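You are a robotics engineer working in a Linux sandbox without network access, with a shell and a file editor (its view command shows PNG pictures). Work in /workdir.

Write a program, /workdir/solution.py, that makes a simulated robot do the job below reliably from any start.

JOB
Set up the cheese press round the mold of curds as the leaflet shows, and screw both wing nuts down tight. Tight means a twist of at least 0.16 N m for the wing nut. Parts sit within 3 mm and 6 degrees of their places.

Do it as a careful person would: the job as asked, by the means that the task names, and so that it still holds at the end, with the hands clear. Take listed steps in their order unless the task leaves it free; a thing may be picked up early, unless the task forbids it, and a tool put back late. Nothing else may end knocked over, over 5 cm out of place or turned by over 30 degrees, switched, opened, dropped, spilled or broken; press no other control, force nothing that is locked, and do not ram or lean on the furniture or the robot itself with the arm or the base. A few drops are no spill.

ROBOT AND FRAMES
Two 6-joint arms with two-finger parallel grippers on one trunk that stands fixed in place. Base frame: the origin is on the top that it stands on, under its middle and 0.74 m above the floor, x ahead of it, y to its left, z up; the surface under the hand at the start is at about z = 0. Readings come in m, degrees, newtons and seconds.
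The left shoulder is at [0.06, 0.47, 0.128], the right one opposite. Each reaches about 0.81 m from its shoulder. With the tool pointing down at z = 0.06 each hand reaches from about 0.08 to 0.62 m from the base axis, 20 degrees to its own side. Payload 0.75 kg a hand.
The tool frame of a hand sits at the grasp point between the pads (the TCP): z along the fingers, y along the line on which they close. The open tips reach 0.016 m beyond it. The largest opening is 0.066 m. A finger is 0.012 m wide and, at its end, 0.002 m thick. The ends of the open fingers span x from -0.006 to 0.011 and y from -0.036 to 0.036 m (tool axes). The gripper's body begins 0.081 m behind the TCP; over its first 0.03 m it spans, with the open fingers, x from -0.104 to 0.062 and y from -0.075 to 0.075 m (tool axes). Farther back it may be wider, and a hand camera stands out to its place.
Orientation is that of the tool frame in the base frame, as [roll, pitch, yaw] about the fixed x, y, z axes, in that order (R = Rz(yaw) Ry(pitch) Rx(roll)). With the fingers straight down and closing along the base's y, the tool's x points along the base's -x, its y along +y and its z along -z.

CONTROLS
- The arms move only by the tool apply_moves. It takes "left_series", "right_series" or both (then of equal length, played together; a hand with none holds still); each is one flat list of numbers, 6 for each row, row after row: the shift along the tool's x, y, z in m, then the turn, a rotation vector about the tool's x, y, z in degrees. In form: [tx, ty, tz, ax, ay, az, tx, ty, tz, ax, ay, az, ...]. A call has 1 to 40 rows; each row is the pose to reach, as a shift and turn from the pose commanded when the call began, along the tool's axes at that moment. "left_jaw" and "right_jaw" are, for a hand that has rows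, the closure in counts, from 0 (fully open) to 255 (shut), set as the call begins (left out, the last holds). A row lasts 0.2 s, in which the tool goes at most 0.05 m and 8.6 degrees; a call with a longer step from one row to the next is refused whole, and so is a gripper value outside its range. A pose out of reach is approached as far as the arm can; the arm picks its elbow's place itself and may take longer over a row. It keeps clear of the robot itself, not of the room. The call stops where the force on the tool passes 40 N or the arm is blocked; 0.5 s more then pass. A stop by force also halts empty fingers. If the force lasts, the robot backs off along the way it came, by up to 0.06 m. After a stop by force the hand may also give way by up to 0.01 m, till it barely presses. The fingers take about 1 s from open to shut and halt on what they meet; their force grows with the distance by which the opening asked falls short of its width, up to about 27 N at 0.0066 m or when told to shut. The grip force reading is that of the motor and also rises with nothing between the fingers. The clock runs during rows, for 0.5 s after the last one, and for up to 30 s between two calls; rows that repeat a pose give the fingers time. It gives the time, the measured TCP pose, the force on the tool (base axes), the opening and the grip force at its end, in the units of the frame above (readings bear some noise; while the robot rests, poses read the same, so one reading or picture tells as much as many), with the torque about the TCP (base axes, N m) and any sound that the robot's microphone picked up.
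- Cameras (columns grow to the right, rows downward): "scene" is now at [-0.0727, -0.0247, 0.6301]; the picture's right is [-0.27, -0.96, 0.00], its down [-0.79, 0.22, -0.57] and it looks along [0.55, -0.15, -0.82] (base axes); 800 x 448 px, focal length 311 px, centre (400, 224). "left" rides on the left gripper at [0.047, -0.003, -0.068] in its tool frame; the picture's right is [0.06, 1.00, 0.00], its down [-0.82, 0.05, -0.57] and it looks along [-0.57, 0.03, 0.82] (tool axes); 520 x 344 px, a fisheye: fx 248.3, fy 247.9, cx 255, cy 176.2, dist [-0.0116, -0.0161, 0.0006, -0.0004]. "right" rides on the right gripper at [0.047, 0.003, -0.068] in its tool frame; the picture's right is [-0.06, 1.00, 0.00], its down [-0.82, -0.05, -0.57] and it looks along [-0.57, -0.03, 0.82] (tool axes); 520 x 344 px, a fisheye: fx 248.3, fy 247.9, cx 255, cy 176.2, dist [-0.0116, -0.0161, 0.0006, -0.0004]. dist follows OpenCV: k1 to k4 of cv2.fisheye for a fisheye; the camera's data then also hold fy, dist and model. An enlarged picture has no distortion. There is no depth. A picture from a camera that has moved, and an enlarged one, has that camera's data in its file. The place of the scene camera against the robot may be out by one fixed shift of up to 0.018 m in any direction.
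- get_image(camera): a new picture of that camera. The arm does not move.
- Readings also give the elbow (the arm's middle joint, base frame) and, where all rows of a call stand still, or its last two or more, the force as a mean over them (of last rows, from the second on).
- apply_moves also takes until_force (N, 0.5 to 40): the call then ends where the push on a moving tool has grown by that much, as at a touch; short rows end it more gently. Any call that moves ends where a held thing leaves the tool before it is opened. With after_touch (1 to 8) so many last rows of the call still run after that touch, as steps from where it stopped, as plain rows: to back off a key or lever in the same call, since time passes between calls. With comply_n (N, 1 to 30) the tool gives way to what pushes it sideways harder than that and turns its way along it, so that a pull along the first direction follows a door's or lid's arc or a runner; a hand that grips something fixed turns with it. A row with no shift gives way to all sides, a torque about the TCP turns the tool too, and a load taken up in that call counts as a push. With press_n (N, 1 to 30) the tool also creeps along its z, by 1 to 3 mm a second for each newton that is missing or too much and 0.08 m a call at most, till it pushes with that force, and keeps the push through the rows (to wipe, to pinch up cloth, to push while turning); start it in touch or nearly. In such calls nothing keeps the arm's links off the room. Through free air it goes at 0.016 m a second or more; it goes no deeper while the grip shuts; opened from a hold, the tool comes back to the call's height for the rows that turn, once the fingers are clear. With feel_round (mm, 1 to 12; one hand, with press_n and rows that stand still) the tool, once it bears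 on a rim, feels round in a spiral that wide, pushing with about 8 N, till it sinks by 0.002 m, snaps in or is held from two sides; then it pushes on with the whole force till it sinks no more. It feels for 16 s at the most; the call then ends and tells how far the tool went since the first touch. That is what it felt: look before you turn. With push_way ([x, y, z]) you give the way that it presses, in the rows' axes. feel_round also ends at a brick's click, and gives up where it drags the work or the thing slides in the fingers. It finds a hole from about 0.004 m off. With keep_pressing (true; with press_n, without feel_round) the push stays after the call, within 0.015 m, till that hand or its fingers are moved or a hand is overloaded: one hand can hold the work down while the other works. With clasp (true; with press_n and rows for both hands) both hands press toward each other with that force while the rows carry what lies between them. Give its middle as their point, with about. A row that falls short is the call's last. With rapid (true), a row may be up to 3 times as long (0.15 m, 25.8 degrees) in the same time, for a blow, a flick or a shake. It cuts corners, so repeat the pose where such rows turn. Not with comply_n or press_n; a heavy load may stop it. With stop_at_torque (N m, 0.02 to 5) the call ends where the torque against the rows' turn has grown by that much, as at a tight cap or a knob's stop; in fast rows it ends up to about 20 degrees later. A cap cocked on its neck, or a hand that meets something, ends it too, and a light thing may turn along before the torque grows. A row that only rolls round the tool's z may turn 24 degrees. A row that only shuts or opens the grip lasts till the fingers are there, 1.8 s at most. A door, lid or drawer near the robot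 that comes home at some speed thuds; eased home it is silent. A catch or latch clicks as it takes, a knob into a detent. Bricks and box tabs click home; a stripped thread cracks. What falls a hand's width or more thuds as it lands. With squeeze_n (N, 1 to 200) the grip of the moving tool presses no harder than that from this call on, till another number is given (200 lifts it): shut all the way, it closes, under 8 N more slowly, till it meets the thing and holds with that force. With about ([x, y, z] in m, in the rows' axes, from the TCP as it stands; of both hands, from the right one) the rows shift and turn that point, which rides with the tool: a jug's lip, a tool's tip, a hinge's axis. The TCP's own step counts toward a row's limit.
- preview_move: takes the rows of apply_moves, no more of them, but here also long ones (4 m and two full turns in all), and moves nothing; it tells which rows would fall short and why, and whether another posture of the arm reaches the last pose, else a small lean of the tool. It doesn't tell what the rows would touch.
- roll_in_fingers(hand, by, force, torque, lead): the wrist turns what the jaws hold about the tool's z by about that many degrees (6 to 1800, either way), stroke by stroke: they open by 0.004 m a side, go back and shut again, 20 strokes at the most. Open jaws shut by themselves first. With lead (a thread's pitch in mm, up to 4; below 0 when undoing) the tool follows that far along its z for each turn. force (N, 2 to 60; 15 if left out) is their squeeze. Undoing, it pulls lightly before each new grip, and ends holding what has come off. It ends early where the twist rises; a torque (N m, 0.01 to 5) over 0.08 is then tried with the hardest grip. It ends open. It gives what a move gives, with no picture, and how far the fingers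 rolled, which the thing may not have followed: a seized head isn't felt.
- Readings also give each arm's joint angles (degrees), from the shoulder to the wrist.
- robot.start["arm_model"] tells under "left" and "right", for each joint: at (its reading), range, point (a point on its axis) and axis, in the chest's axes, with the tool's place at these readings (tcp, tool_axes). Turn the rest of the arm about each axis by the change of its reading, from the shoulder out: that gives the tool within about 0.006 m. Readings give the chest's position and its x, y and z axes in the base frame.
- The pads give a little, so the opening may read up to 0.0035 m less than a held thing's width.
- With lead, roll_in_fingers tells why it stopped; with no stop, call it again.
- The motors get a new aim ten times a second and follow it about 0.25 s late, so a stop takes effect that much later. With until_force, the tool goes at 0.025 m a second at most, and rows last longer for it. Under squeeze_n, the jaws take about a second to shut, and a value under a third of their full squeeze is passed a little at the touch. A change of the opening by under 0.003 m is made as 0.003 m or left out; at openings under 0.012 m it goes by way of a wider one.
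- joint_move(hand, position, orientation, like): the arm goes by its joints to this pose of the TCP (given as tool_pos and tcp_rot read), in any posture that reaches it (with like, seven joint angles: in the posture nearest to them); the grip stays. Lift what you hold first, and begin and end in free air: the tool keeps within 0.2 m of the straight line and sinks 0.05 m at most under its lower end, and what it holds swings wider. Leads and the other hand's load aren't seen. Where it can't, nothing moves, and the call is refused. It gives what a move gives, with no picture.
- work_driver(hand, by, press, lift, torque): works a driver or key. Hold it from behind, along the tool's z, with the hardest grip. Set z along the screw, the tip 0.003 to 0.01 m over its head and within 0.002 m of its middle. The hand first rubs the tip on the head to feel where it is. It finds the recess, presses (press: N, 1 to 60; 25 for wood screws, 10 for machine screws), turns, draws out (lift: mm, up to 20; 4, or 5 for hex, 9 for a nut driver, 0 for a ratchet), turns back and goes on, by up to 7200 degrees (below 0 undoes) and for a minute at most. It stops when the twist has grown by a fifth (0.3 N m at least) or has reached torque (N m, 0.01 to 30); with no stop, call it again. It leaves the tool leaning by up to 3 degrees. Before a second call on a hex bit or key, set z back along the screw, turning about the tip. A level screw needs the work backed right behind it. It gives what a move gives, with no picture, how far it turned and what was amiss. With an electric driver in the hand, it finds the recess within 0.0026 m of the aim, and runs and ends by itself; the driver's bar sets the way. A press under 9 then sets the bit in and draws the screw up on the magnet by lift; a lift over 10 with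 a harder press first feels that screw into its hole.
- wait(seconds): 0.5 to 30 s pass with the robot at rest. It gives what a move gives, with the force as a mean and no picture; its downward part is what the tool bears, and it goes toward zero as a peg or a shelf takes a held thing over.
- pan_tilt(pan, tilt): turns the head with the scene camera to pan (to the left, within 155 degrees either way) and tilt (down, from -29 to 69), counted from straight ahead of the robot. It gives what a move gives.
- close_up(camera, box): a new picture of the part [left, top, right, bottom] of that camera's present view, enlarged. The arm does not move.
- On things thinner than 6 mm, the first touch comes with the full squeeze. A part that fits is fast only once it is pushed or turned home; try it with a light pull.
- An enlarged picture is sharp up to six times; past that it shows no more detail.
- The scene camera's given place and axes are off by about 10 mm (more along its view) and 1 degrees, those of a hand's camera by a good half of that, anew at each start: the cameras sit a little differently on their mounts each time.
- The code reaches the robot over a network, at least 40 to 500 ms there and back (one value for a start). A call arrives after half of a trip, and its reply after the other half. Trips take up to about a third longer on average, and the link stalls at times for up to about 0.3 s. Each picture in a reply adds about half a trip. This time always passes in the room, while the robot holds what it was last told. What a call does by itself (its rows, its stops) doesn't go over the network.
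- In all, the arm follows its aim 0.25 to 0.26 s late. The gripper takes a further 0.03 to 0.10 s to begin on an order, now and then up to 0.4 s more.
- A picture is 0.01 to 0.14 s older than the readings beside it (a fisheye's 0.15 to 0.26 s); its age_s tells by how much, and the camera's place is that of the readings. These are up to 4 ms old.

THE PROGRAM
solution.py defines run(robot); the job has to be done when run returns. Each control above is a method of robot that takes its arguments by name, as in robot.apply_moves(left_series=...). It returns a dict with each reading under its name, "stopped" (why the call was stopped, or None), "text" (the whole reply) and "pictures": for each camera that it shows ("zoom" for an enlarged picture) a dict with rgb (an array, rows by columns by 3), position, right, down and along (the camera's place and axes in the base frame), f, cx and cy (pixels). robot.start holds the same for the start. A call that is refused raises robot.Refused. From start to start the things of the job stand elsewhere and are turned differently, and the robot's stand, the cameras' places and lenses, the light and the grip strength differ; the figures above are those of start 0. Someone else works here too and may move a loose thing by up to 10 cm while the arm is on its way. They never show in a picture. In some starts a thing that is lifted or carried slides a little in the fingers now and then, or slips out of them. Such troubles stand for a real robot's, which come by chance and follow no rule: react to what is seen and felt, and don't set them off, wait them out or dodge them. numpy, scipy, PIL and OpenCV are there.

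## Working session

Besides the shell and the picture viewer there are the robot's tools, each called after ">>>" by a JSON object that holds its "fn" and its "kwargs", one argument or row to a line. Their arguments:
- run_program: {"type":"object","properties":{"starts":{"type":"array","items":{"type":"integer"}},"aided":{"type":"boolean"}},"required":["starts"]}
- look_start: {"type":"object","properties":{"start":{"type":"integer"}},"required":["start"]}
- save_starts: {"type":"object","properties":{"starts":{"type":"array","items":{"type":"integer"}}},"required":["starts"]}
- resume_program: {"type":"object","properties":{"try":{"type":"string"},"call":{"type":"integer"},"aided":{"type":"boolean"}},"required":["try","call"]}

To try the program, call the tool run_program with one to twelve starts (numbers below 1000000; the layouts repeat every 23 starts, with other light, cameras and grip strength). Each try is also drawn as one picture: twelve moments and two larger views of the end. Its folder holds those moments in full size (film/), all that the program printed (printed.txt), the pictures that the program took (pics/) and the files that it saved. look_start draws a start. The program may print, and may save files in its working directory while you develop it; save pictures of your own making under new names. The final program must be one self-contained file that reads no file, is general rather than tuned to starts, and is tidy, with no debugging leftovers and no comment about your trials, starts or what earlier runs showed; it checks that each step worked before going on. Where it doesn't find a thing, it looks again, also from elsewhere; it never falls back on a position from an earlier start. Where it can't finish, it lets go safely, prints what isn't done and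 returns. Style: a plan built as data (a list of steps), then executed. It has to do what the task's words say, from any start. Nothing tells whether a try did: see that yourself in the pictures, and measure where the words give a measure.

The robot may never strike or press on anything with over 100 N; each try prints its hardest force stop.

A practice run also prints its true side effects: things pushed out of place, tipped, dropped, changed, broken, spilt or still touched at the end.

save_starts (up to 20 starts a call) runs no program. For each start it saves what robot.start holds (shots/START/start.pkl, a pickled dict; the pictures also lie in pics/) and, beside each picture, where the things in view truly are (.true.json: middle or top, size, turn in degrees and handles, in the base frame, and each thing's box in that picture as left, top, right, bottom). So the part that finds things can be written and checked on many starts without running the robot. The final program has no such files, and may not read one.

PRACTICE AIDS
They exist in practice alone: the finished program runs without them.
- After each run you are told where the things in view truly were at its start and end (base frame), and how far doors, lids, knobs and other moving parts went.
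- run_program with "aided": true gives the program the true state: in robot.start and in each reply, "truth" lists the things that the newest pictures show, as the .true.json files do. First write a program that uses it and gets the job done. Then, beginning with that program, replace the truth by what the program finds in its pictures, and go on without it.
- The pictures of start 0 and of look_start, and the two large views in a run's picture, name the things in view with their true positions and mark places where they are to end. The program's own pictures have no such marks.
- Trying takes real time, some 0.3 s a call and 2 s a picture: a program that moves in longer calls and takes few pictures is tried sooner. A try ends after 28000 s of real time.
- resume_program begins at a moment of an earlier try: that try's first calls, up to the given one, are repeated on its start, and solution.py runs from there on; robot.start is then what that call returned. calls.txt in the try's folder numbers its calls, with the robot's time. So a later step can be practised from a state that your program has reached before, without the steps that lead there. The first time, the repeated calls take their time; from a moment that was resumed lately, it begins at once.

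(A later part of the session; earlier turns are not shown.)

```bash
cd /workdir; d=$(ls -d runs/* | tail -1); head -42 $d/printed.txt
```

```text
[ -3.76 -15.    82.65  -0.05 113.05  -3.78] [-3.8, -14.9, 0.0, 82.6, -0.1, 113.1, -3.8] [np.float64(0.3059376897343641), np.float64(0.30004551321424555), np.float64(0.1997169246708951)] [ 0.  0.  0.  0. -0. -0.]
[ 0.11 -3.96 99.38 -0.1  85.28  0.22] [0.1, -3.8, 0.0, 99.2, -0.1, 85.4, 0.1] [np.float64(0.30586132478625017), np.float64(0.2999292583260259), np.float64(0.19971732523744656)] [ 0.  0. -0.  0.  0.  0.]
    [ 0.1  -1.3  -2.7  -0.5   0.06 -0.1 ] [ 0.03  0.07  0.46 -0.33 -0.15  0.11] [ 1. -1.  1.  1. -1.  1.]
[0.305, -0.13, 0.23]
    [ 0.1  -0.8  -1.5  -0.46  0.2  -0.1 ] [-0.02  0.21 -0.01 -0.11  0.28  0.07] [-1.  1. -1.  1.  1. -1.]
    [ 0.   -0.1  -1.3  -0.32  0.16 -0.1 ] [ 0.02  0.22 -0.07 -0.06  0.2   0.12] [-1.   -1.   -0.84  1.   -1.   -1.  ]
    [ 0.6   0.8  -0.1   0.36 -0.02  0.4 ] [-0.09 -0.01  0.04  0.19 -0.33 -0.48] [-0.05 -0.98  0.9   1.   -1.   -1.  ]
    [ 0.7  -1.9   0.4  -0.26 -0.15 -0.2 ] [-0.1  -0.14  0.12 -0.27  0.14  0.08] [ 1.   -0.73  0.6  -1.    1.    1.  ]
    [-0.9   0.9   0.4   0.36 -0.02  0.1 ] [ 0.08 -0.17  0.17  0.19 -0.3  -0.01] [ 0.2   1.   -1.    1.   -1.   -0.92]
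    [ 0.6  -0.7   1.8  -0.02 -0.36  0.1 ] [ 0.02 -0.16 -0.12 -0.31  0.09 -0.1 ] [-1.    1.   -1.   -1.    1.    0.06]
zero
    [ 0.7  -0.7   1.9  -0.02 -0.36  0.1 ]
    [ 0.8  -0.6   1.9  -0.02 -0.36  0.1 ]
    [ 0.8  -0.6   1.9  -0.02 -0.36  0.1 ]
    [ 0.9  -0.5   2.   -0.02 -0.36  0.1 ]
down
    [-1.3  -0.2  -1.6  -0.06  0.31 -0.2 ] [ 0.03 -0.04  0.36  0.22 -0.09  0.24] [-1.  1.  1.  1. -1.  1.]
    [-0.1  -0.5   0.8  -0.05  0.09  0.2 ] [-0.05 -0.02 -0.12  0.04  0.23 -0.25] [-0.52  1.    1.   -1.   -1.   -1.  ]
    [ 1.4   0.1   0.2  -0.04 -0.14 -0.  ] [-0.08  0.15 -0.25 -0.13  0.05 -0.09] [ 0.32  0.73  1.   -0.4  -1.    1.  ]
    [ 0.4  -0.4  -2.5  -0.31 -0.06 -0.1 ] [ 0.03  0.13  0.3  -0.23 -0.21  0.13] [ 0.66 -1.    1.    1.   -1.   -0.32]
    [-1.1   1.    0.4   0.02  0.36 -0.1 ] [ 0.06  0.17 -0.31  0.31  0.33  0.16] [ 0.1 -1.   1.   1.  -1.  -1. ]
[0.2, -0.35, 0.08]
    [-1.3   0.8   1.1   0.6  -0.23  0.1 ] [ 0.13 -0.69  0.24  0.34 -0.12 -0.14] [-1. -1.  1.  1. -1. -1.]
    [ 0.5  -0.2  -0.3  -0.22 -0.01 -0.3 ] [ 0.04  0.2  -0.08 -0.2   0.01  0.44] [-1.    1.   -1.   -1.    0.94  1.  ]
    [-0.2   0.   -0.5  -0.24  0.21  0.2 ] [ 0.09  0.28 -0.08 -0.05  0.12 -0.09] [-1.   -1.    1.    1.    0.26 -1.  ]
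    [-0.8  -0.5   0.5   0.05 -0.09 -0.  ] [ 0.06 -0.35  0.14 -0.02  0.12  0.07] [-1.   -1.    0.66  1.   -1.    0.26]
    [-0.3  -0.1  -1.1  -0.05  0.09 -0.1 ] [ 0.02  0.15  0.14  0.02 -0.19  0.11] [-1.   1.  -1.   0.9 -1.  -1. ]
    [ 0.1   0.1   0.1  -0.05  0.09 -0.  ] [-0.02  0.1  -0.09  0.02  0.09 -0.03] [-0.83 -1.   -0.78  0.81  1.   -0.73]
zero
    [ 0.3   0.2   0.4  -0.05  0.09 -0.  ]
    [ 0.4   0.3   0.5  -0.05  0.09 -0.  ]
    [0.5  0.4  0.6  0.09 0.05 0.  ]
    [0.8  0.5  0.6  0.09 0.05 0.  ]
down
    [-0.   -0.9   0.3  -0.17 -0.1  -0.1 ] [ 0.   -0.14  0.03 -0.23  0.14  0.21] [ 0.99  1.    1.   -1.   -1.    1.  ]
    [-0.3   1.1   0.1   0.21  0.24  0.4 ] [-0.02  0.13 -0.12  0.36  0.03 -0.6 ] [ 1.  1.  1.  1. -1. -1.]
    [ 0.1  -0.3   0.1   0.14 -0.04  0.  ] [-0.18 -0.13  0.07  0.09 -0.06 -0.23] [ 1.  1.  1. -1. -1.  1.]
    [ 0.6  0.2 -0.5 -0.   0.  -0.2] [-0.07  0.2  -0.04 -0.   -0.17  0.13] [ 1.  1.  1. -1. -1.  1.]
    [-0.3  -0.3   0.1  -0.36  0.02  0.3 ] [ 0.27  0.09 -0.09 -0.31  0.25  0.14] [ 1.  1.  1. -1. -1. -1.]
[0.15, -0.03, 0.1]
    [-0.6   0.8  -3.5  -0.62 -0.13  0.  ] [ 0.2   0.7  -0.4  -0.26  0.28  0.28] [ 1.  1. -1.  1. -1.  1.]
    [ 1.2   0.4  -3.   -0.4  -0.11 -0.3 ] [-0.06  0.53 -0.23 -0.2   0.07  0.3 ] [-1. -1.  1.  1. -1. -1.]
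```

```bash
cd /workdir; ls; wc -l src/*.py dev/*.py; ls runs
```

```text
dev
pics
runs
shots
solution.py
src
start0
   88 src/a_math.py
   88 src/b_view.py
  124 src/c_shape.py
  104 src/d_arm.py
    9 dev/build.py
   22 dev/e1.py
   56 dev/explib.py
   77 dev/geo.py
   18 dev/mont.py
   31 dev/rec.py
   61 dev/t3.py
   52 dev/t4.py
   79 dev/t5.py
  809 total
002_start0
003_start0
004_start0
004_start4
005_start4
006_start0
```

```bash
cd /workdir; cat src/a_math.py src/b_view.py src/c_shape.py
```

```text
"""Sets up the cheese press as its leaflet shows and screws both wing nuts tight.

The joint readings are some degrees off, so the arms and the cameras are first calibrated on the
press itself. Each part is then found in the pictures, stood upright if it lies, measured in the
fingers, lowered onto its place and checked there. Lengths are in metres, angles in radians, and a
pose is a 4 x 4 matrix in the base frame.
"""
import itertools

import cv2
import numpy as np
from scipy.optimize import least_squares
from scipy.spatial.transform import Rotation

MM = 1e-3
DEG = np.pi / 180
UP = np.array([0.0, 0.0, 1.0])


class Setback(Exception):
    """An attempt did not work; the step may be tried again."""


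# ---------------------------------------------------------------- poses

def unit(v):
    v = np.asarray(v, float)
    return v / (np.linalg.norm(v, axis=-1, keepdims=True) + 1e-12)


def pose(rotation=np.eye(3), position=(0, 0, 0)):
    rotation, position = np.asarray(rotation, float), np.asarray(position, float)
    T = np.zeros(np.broadcast_shapes(rotation.shape[:-2], position.shape[:-1]) + (4, 4))
    T[..., :3, :3], T[..., :3, 3], T[..., 3, 3] = rotation, position, 1
    return T


def shift(x=0.0, y=0.0, z=0.0):
    return pose(position=np.stack(np.broadcast_arrays(x, y, z), -1))


def turn(axis, angle):
    """The pose turned about 'x', 'y' or 'z'; the angle may be an array."""
    i, j = {'x': (1, 2), 'y': (2, 0), 'z': (0, 1)}[axis]
    T = np.tile(np.eye(4), np.shape(angle) + (1, 1))
    T[..., i, i] = T[..., j, j] = np.cos(angle)
    T[..., j, i], T[..., i, j] = np.sin(angle), -np.sin(angle)
    return T


def inverse(T):
    return np.linalg.inv(T)


def carry(T, points):
    """Points, given in the frame of a pose (or of each of several), in the frame around it."""
    return np.asarray(points) @ np.swapaxes(T[..., :3, :3], -1, -2) + (
        T[:3, 3] if T.ndim == 2 else T[..., None, :3, 3])


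def nudged(T, step):
    """The pose shifted by step[:3] and turned about its own origin by step[3:]."""
    return pose(cv2.Rodrigues(np.array(step[3:], float))[0] @ T[:3, :3], T[:3, 3] + step[:3])


def difference(T, origin):
    """The step that nudges origin to T."""
    spin = Rotation.from_matrix(T[..., :3, :3] @ origin[:3, :3].T).as_rotvec()
    return np.concatenate([T[..., :3, 3] - origin[:3, 3], spin], -1)


def facing(position, z, x):
    """The pose whose z axis is z and whose x axis is as near to x as it can be."""
    z = unit(z)
    y = unit(np.cross(z, x))
    return pose(np.stack([np.cross(y, z), y, z], -1), position)


def heading(T):
    return np.arctan2(T[1, 0], T[0, 0])


def tilt(T):
    return np.arccos(np.clip(T[2, 2], -1, 1))


def wrapped(angle, period=2 * np.pi):
    return (angle + period / 2) % period - period / 2


# ---------------------------------------------------------------- pictures

def sample(image, pixels):
    """The image's interpolated values at an array of (column, row) places."""
    flat = pixels.reshape(-1, 2).astype(np.float32)
    padded = np.concatenate([flat, np.zeros((1024 - len(flat) % 1024, 2), np.float32)])
    values = cv2.remap(image, padded.reshape(-1, 1024, 2), None, cv2.INTER_LINEAR,
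                       borderMode=cv2.BORDER_REPLICATE)
    return values.reshape((-1,) + image.shape[2:])[:len(flat)].reshape(pixels.shape[:-1] + image.shape[2:])


def blurred(image, sigma):
    return cv2.GaussianBlur(image, (0, 0), sigma)


def peak(before, at, after):
    """Where the parabola through three neighbouring values has its top."""
    return np.clip(0.5 * (before - after) / np.minimum(before - 2 * at + after, -1e-9), -1, 1)


def camera_pose(picture):
    axes = np.array([picture['right'], picture['down'], picture['along']], float).T
    return pose(Rotation.from_matrix(axes).as_matrix(), picture['position'])


class View:
    """An undistorted picture with the pose of its camera."""

    def __init__(self, picture, T):
        self.T = T
        self.f = float(picture['f'])
        self.centre = np.array([picture['cx'], picture['cy']], float) - 0.5
        self.rgb = blurred(np.asarray(picture['rgb'], np.float32), 0.7)
        self.size = np.array(self.rgb.shape[1::-1])
        self.shades = np.log(self.rgb + 20)

    @property
    def eye(self):
        return self.T[:3, 3]

    def project(self, points, T=None):
        T = self.T if T is None else T
        local = (points - T[:3, 3]) @ T[:3, :3]
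        return local[..., :2] / np.maximum(local[..., 2:], 1e-3) * self.f + self.centre

    def rays(self, pixels, T=None):
        T = self.T if T is None else T
        flat = (pixels - self.centre) / self.f
        return np.concatenate([flat, np.ones_like(flat[..., :1])], -1) @ T[:3, :3].T

    def on_level(self, pixels, z, T=None):
        """Where the pixels' rays meet the level z."""
        T = self.T if T is None else T
        rays = self.rays(pixels, T)
        return T[:3, 3] + rays * (z - T[2, 3]) / np.minimum(rays[..., 2:], -1e-3)

    def shows(self, points, border=2):
        pixels = self.project(points)
        return np.all((pixels > border) & (pixels < self.size - 1 - border), -1)

    def scale(self, point):
        """Pixels to the metre at a point."""
        return self.f / max((point - self.eye) @ self.T[:3, 2], 1e-3)

    def across(self, points, tangents):
        """The pixels of points on lines, and the lines' normals in the picture."""
        pixels = self.project(points)
        along = unit(self.project(points + 0.1 * MM * tangents) - pixels)
        return pixels, np.stack([along[..., 1], -along[..., 0]], -1)

    def edges(self, points, tangents, reach):
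        """The best edge within reach (pixels) of each point: its pixel, its normal and its contrast."""
        pixels, normals = self.across(points, tangents)
        steps = np.arange(-np.ceil(reach) - 1.5, np.ceil(reach) + 1.6, 0.5)
        sideways = normals[:, None, None, ::-1] * [1, -1] * np.arange(-2, 3)[:, None]
        strips = pixels[:, None, None] + normals[:, None, None] * steps[:, None, None] + sideways
        slopes = sample(self.shades, strips)
        slopes = slopes[:, 2:] - slopes[:, :-2]
        steps = steps[1:-1]
        contrast = np.linalg.norm(slopes.mean(2), axis=-1) - 0.5 * np.linalg.norm(slopes.std(2), axis=-1)
        crest = np.zeros_like(contrast, bool)
        crest[:, 1:-1] = (contrast[:, 1:-1] >= contrast[:, :-2]) & (contrast[:, 1:-1] > contrast[:, 2:])
        merit = crest * np.sqrt(np.maximum(contrast, 0)) * np.exp(-0.7 * (steps / reach) ** 2)
        i, k = np.arange(len(points)), np.clip(merit.argmax(1), 1, len(steps) - 2)
        offsets = steps[k] + 0.5 * peak(contrast[i, k - 1], contrast[i, k], contrast[i, k + 1])
        return pixels + normals * offsets[:, None], normals, contrast[i, k] * crest[i, k]


# ---------------------------------------------------------------- shapes

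def outside(a, b):
    """The signed distance from a solid, given those from two square-meeting bounds of it."""
    return np.hypot(np.maximum(a, 0), np.maximum(b, 0)) + np.minimum(np.maximum(a, b), 0)


def line(a, b, spacing):
    """Points along a line, and their tangents."""
    a, b = np.asarray(a, float), np.asarray(b, float)
    count = max(1, int(np.linalg.norm(b - a) / spacing))
    return a + (b - a) * (np.arange(count)[:, None] + 0.5) / count, np.tile(unit(b - a), (count, 1))


def joined(pieces):
    return tuple(np.concatenate(column) for column in zip(*pieces))


class Tube:
    """An upright cylinder, with a bore if inner is not zero."""

    def __init__(self, inner, outer, bottom, top, at=(0, 0)):
        self.inner, self.outer, self.bottom, self.top = inner, outer, bottom, top
        self.at = np.array([*at, 0.0])

    def distance(self, points):
        radius = np.hypot(points[..., 0] - self.at[0], points[..., 1] - self.at[1])
        sideways = np.maximum(radius - self.outer, self.inner - radius if self.inner else -np.inf)
        return outside(sideways, np.maximum(self.bottom - points[..., 2], points[..., 2] - self.top))

    def circle(self, radius, z, spacing):
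        angles = np.linspace(0, 2 * np.pi, max(12, int(2 * np.pi * radius / spacing)), endpoint=False)
        spokes = np.stack([np.cos(angles), np.sin(angles), 0 * angles], -1)
        return self.at + radius * spokes + z * UP, np.cross(UP, spokes)

    def outline(self, eye, spacing):
        pieces = [self.circle(radius, z, spacing)
                  for radius in (self.inner, self.outer) if radius for z in (self.bottom, self.top)]
        toward = (eye - self.at) * [1, 1, 0]
        cosine = self.outer / max(np.linalg.norm(toward), 1e-9)
        for side in (-1, 1) if cosine < 1 else ():
            spoke = cosine * unit(toward) + side * np.sqrt(1 - cosine ** 2) * np.cross(UP, unit(toward))
            foot = self.at + self.outer * spoke
            pieces.append(line(foot + self.bottom * UP, foot + self.top * UP, spacing))
        return joined(pieces)

    def skin(self, spacing):
        levels = np.linspace(self.bottom, self.top, 2 + int((self.top - self.bottom) / spacing))
        return np.concatenate([self.circle(self.outer, z, spacing)[0] for z in levels])


class Prism:
    """A convex polygon (anticlockwise, in x and y) drawn out along z, in a frame of its own."""

    def __init__(self, corners, bottom, top, T=np.eye(4)):
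        self.corners, self.bottom, self.top, self.T = np.array(corners, float), bottom, top, T
        sides = unit(np.roll(self.corners, -1, 0) - self.corners)
        self.normals = sides[:, ::-1] * [1, -1]
        self.reaches = (self.normals * self.corners).sum(1)

    def distance(self, points):
        local = (points - self.T[:3, 3]) @ self.T[:3, :3]
        sideways = (local[..., :2] @ self.normals.T - self.reaches).max(-1)
        return outside(sideways, np.maximum(self.bottom - local[..., 2], local[..., 2] - self.top))

    def outline(self, eye, spacing):
        pieces = []
        for a, b in zip(self.corners, np.roll(self.corners, -1, 0)):
            pieces += [line([*a, z], [*b, z], spacing) for z in (self.bottom, self.top)]
            if self.top - self.bottom > 5 * MM:
                pieces.append(line([*a, self.bottom], [*a, self.top], spacing))
        points, tangents = joined(pieces)
        return carry(self.T, points), tangents @ self.T[:3, :3].T

    def skin(self, spacing):
        return self.outline(None, spacing)[0]


def block(length, width, bottom, top, T=np.eye(4)):
    return Prism(np.array([[-1, -1], [1, -1], [1, 1], [-1, 1]]) * [length / 2, width / 2], bottom, top, T)


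class Body:
    """Solids at a pose. Marks are solids that add edges but no bulk, such as holes."""

    def __init__(self, name, solids, T=np.eye(4), marks=()):
        self.name, self.solids, self.T, self.marks = name, solids, T, marks

    def at(self, T):
        return Body(self.name, self.solids, T, self.marks)

    def distance(self, points):
        local = (points - self.T[:3, 3]) @ self.T[:3, :3]
        return np.min([solid.distance(local) for solid in self.solids], 0)

    def skin(self, spacing):
        return carry(self.T, np.concatenate([solid.skin(spacing) for solid in self.solids]))

    def outline(self, eye, spacing, others=()):
        """Points and tangents of the edges that can be seen from the eye."""
        local_eye = carry(inverse(self.T), eye)
        points, tangents = joined([s.outline(local_eye, spacing) for s in (*self.solids, *self.marks)])
        points, tangents = carry(self.T, points), tangents @ self.T[:3, :3].T
        seen = ~hidden(points, eye, [self], -0.15 * MM)
        seen[seen] = ~hidden(points[seen], eye, others, -0.15 * MM)
        return points[seen], tangents[seen]


def hidden(points, eye, bodies, margin):
    """Which of the points have one of the bodies between themselves and the eye."""
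    rays, length = unit(eye - points), np.linalg.norm(eye - points, axis=-1)
    gone, blocked = np.full(len(points), 0.4 * MM), np.zeros(len(points), bool)
    active = np.arange(len(points) if len(bodies) else 0)
    for step in range(40):
        if not len(active):
            break
        ahead = points[active] + rays[active] * gone[active, None]
        room = np.min([body.distance(ahead) for body in bodies], 0)
        blocked[active] = room < margin
        gone[active] += np.maximum(room, 0.6 * MM + 0.03 * MM * step)
        active = active[~blocked[active] & (gone[active] < length[active])]
    return blocked
```

```bash
cd /workdir; cat src/d_arm.py dev/build.py dev/rec.py dev/e1.py
```

```text
# ---------------------------------------------------------------- arms

JOINTS = [0, 1, 3, 4, 5, 6]
TOOL_AXES = pose([[0, 0, 1], [0, 1, 0], [-1, 0, 0]])
ELBOW_CRANK = np.arctan2(0.06, 0.3)
DEAD_BAND = np.array([0.1, 0.3, 0.4, 0.22, 0.18, 0.1]) * DEG
DEAD_BAND_BY_REACH = np.array([0, 1.1, 0, 0, 0, 0]) * DEG
OPENING = 0.066


class Arm:
    """One arm. Its joint angles are the true ones: the motors' readings plus calibrated offsets."""

    def __init__(self, robot, side):
        self.robot, self.side, self.readings = robot, side, robot.start
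        model = robot.start['arm_model'][side]
        self.outward = 1 if side == 'left' else -1
        self.signs = np.array([-self.outward, 1, 1] * 2)
        self.signs[[3, 4, 5]] = -self.outward, 1, -self.outward
        self.limits = np.sort(np.array(model['range'])[JOINTS] * self.signs[:, None], 1) * DEG
        shoulder, elbow, wrist = np.array(model['point'])[[1, 3, 5]]
        self.shoulder = shoulder + np.round(robot.start['chest position'], 3)
        self.links = [np.linalg.norm(link) for link in (elbow - shoulder, wrist - elbow, model['tcp'] - wrist)]
        self.offsets = np.zeros(6)
        self.lens = robot.start['pictures'][side]
        self.given_mount = inverse(self.given_pose()) @ camera_pose(self.lens)
        self.mount = self.given_mount
        self.play = np.zeros(6)

    def frames(self, q):
        """The frames at the elbow, at the wrist and at the tool."""
        a = np.moveaxis(np.asarray(q), -1, 0)
        upper, fore, hand = self.links
        elbow = (pose(position=self.shoulder) @ turn('z', a[0]) @ turn('y', a[1] + ELBOW_CRANK) @ shift(z=upper)
                 @ turn('y', a[2] - ELBOW_CRANK - np.pi / 2))
        wrist = elbow @ shift(fore) @ turn('x', a[3]) @ turn('y', a[4])
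        return elbow, wrist, wrist @ turn('x', a[5]) @ shift(hand) @ TOOL_AXES

    def forward(self, q):
        return self.frames(q)[2]

    def solve(self, T):
        """The joint angles for tool poses, not a number where they are out of reach."""
        upper, fore, hand = self.links
        x, y, z = np.moveaxis(T[..., :3, 3] - hand * T[..., :3, 2] - self.shoulder, -1, 0)
        waist, level = np.arctan2(y, x), np.hypot(x, y)
        cosine = (level ** 2 + z ** 2 - upper ** 2 - fore ** 2) / (2 * upper * fore)
        bend = np.arccos(np.where(np.abs(cosine) <= 1, cosine, np.nan))
        lean = np.arctan2(level, z) - np.arctan2(fore * np.sin(bend), upper + fore * np.cos(bend))
        rest = turn('y', np.pi / 2 - lean - bend) @ turn('z', -waist) @ T @ TOOL_AXES.T
        return np.stack([waist, lean - ELBOW_CRANK, bend + ELBOW_CRANK,
                         np.arctan2(rest[..., 1, 0], -rest[..., 2, 0]),
                         np.arccos(np.clip(rest[..., 0, 0], -1, 1)),
                         np.arctan2(rest[..., 0, 1], rest[..., 0, 2])], -1)

    def leeway(self, q):
        """How far joint angles are from the limits, a stretched elbow and a straight wrist."""
        motors = q - self.offsets
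        low = np.maximum(self.limits[:, 0], np.array([-180, -180, 24, -180, 12, -180]) * DEG)
        return np.nan_to_num(np.minimum(motors - low, self.limits[:, 1] - motors).min(-1), nan=-1.0)

    def given_pose(self):
        turned = Rotation.from_euler('xyz', self.readings[self.side + '_tcp_rot'], degrees=True)
        return pose(turned.as_matrix(), self.readings[self.side + '_tool_pos'])

    @property
    def q(self):
        return self.solve(self.given_pose()) + self.offsets

    @property
    def T(self):
        return self.forward(self.q)

    @property
    def gap(self):
        return self.readings[self.side + '_finger_gap']

    def dead_band(self, q):
        wrist = self.frames(q)[1][..., :2, 3]
        reach = np.linalg.norm(wrist - self.shoulder[:2], axis=-1, keepdims=True)
        return DEAD_BAND + DEAD_BAND_BY_REACH * np.maximum(reach - 0.18, 0)

    def send(self, path, gap=None, **options):
        """One call that takes the joints along a path, leading each by its friction."""
        before, band = self.q, self.dead_band(self.q)
        plays, play, last = [], self.play, before
        for q in path:
            moving = np.abs(q - last) > 0.06 * DEG
            play, last = np.where(moving, np.sign(q - last), play), np.where(moving, q, last)
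            plays.append(play)
        start = before + self.play * band
        aims = path + np.array(plays) * self.dead_band(path)
        steps = inverse(self.forward(start - self.offsets)) @ self.forward(aims - self.offsets)
        rows = difference(steps, np.eye(4)) / ([1] * 3 + [DEG] * 3)
        options[self.side + '_series'] = rows.ravel().tolist()
        if gap is not None:
            options[self.side + '_jaw'] = int(round(255 * (1 - np.clip(gap / OPENING, 0, 1))))
        self.readings = self.robot.apply_moves(**options)
        moved = self.q - before
        lag = np.clip((aims[-1] - self.q) / self.dead_band(self.q), -1, 1)
        self.play = np.where((np.abs(moved) > 0.25 * DEG) & (moved * play > 0), play, lag)
        return self.readings['stopped']
import sys,glob
def source(): return ''.join(open(f).read() for f in sorted(glob.glob('/workdir/src/*.py')))
if __name__=='__main__':
    s=source()
    if len(sys.argv)>1:
        s=s.replace('def run(robot)','def main(robot)')+open('/workdir/dev/rec.py').read()
        for f in sys.argv[1:]:
            if f!='rec': s+='\n'+open(f).read()
    open('/workdir/solution.py','w').write(s); compile(s,'solution.py','exec'); print(len(s.splitlines()),'lines')


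# ---- dev recorder
import pickle, time as _time, traceback
class Rec:
    def __init__(s, robot):
        s._r = robot; s.start = robot.start; s.Refused = robot.Refused; s.log = [('start', {}, robot.start)]
    def __getattr__(s, name):
        def f(**kw):
            try:
                r = getattr(s._r, name)(**kw)
            except s.Refused as e:
                s.log.append((name, kw, {'refused': str(e)})); raise
            s.log.append((name, kw, r)); return r
        return f
    def save(s):
        out = []
        for n, k, r in s.log:
            r = dict(r)
            r['pictures'] = {c: {**p, 'rgb': cv2.imencode('.jpg', np.asarray(p['rgb']), [1, 96])[1] if False else None} for c, p in r.get('pictures', {}).items()}
            out.append((n, k, r))
        pickle.dump(out, open('log.pkl', 'wb'))
def run(robot):
    np.set_printoptions(precision=2, suppress=True, linewidth=170)
    rec = Rec(robot)
    try:
        main(rec)
    except Exception:
        print(traceback.format_exc())
    finally:
        rec.save()
def main(robot):
    a=Arm(robot,'right'); l=Arm(robot,'left')
    for x in(a,l): print(x.q*x.signs/DEG, robot.start[x.side+'_joint angles'], x.links, difference(x.T,x.given_pose()))
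    def go(T,n=1,pr=True):
        for i in range(n):
            q=a.solve(T); N=int(np.ceil(max(np.abs(q-a.q).max()/(4*DEG),1)))
            a.send(a.q+(q-a.q)*np.linspace(0,1,N+1)[1:,None])
            if pr: print('   ',difference(a.T,T)/([MM]*3+[DEG]*3),(a.q-q)/DEG,a.play)
    def D(p,yaw): return pose(position=p)@turn('z',yaw*DEG)@turn('y',np.pi)
    go(D([0.25,-0.3,0.25],30))
    for p in([0.305,-0.13,0.23],[0.2,-0.35,0.08],[0.15,-0.03,0.1],[0.24,0.0,0.22]):
        go(D([0.2,-0.25,0.25],30),pr=False)
        print(p);go(D(p,30),6)
        print('zero');
        for i in range(4):
            a.readings=robot.apply_moves(right_series=[0.]*6); print('   ',difference(a.T,D(p,30))/([MM]*3+[DEG]*3))
        print('down')
        for k in range(1,6): go(D(np.array(p)-[0,0,0.004*k],30))
    for b in([0,0,520,344],[60,0,460,300],[100,0,420,240],[200,0,300,100],[240,120,270,150],[0,100,100,200]):
        try:
            r=robot.close_up(camera='right',box=b); z=r['pictures']['zoom']; print(b,z['f'],z['cx'],z['cy'],z['rgb'].shape)
        except robot.Refused as e: print(b,e)
```

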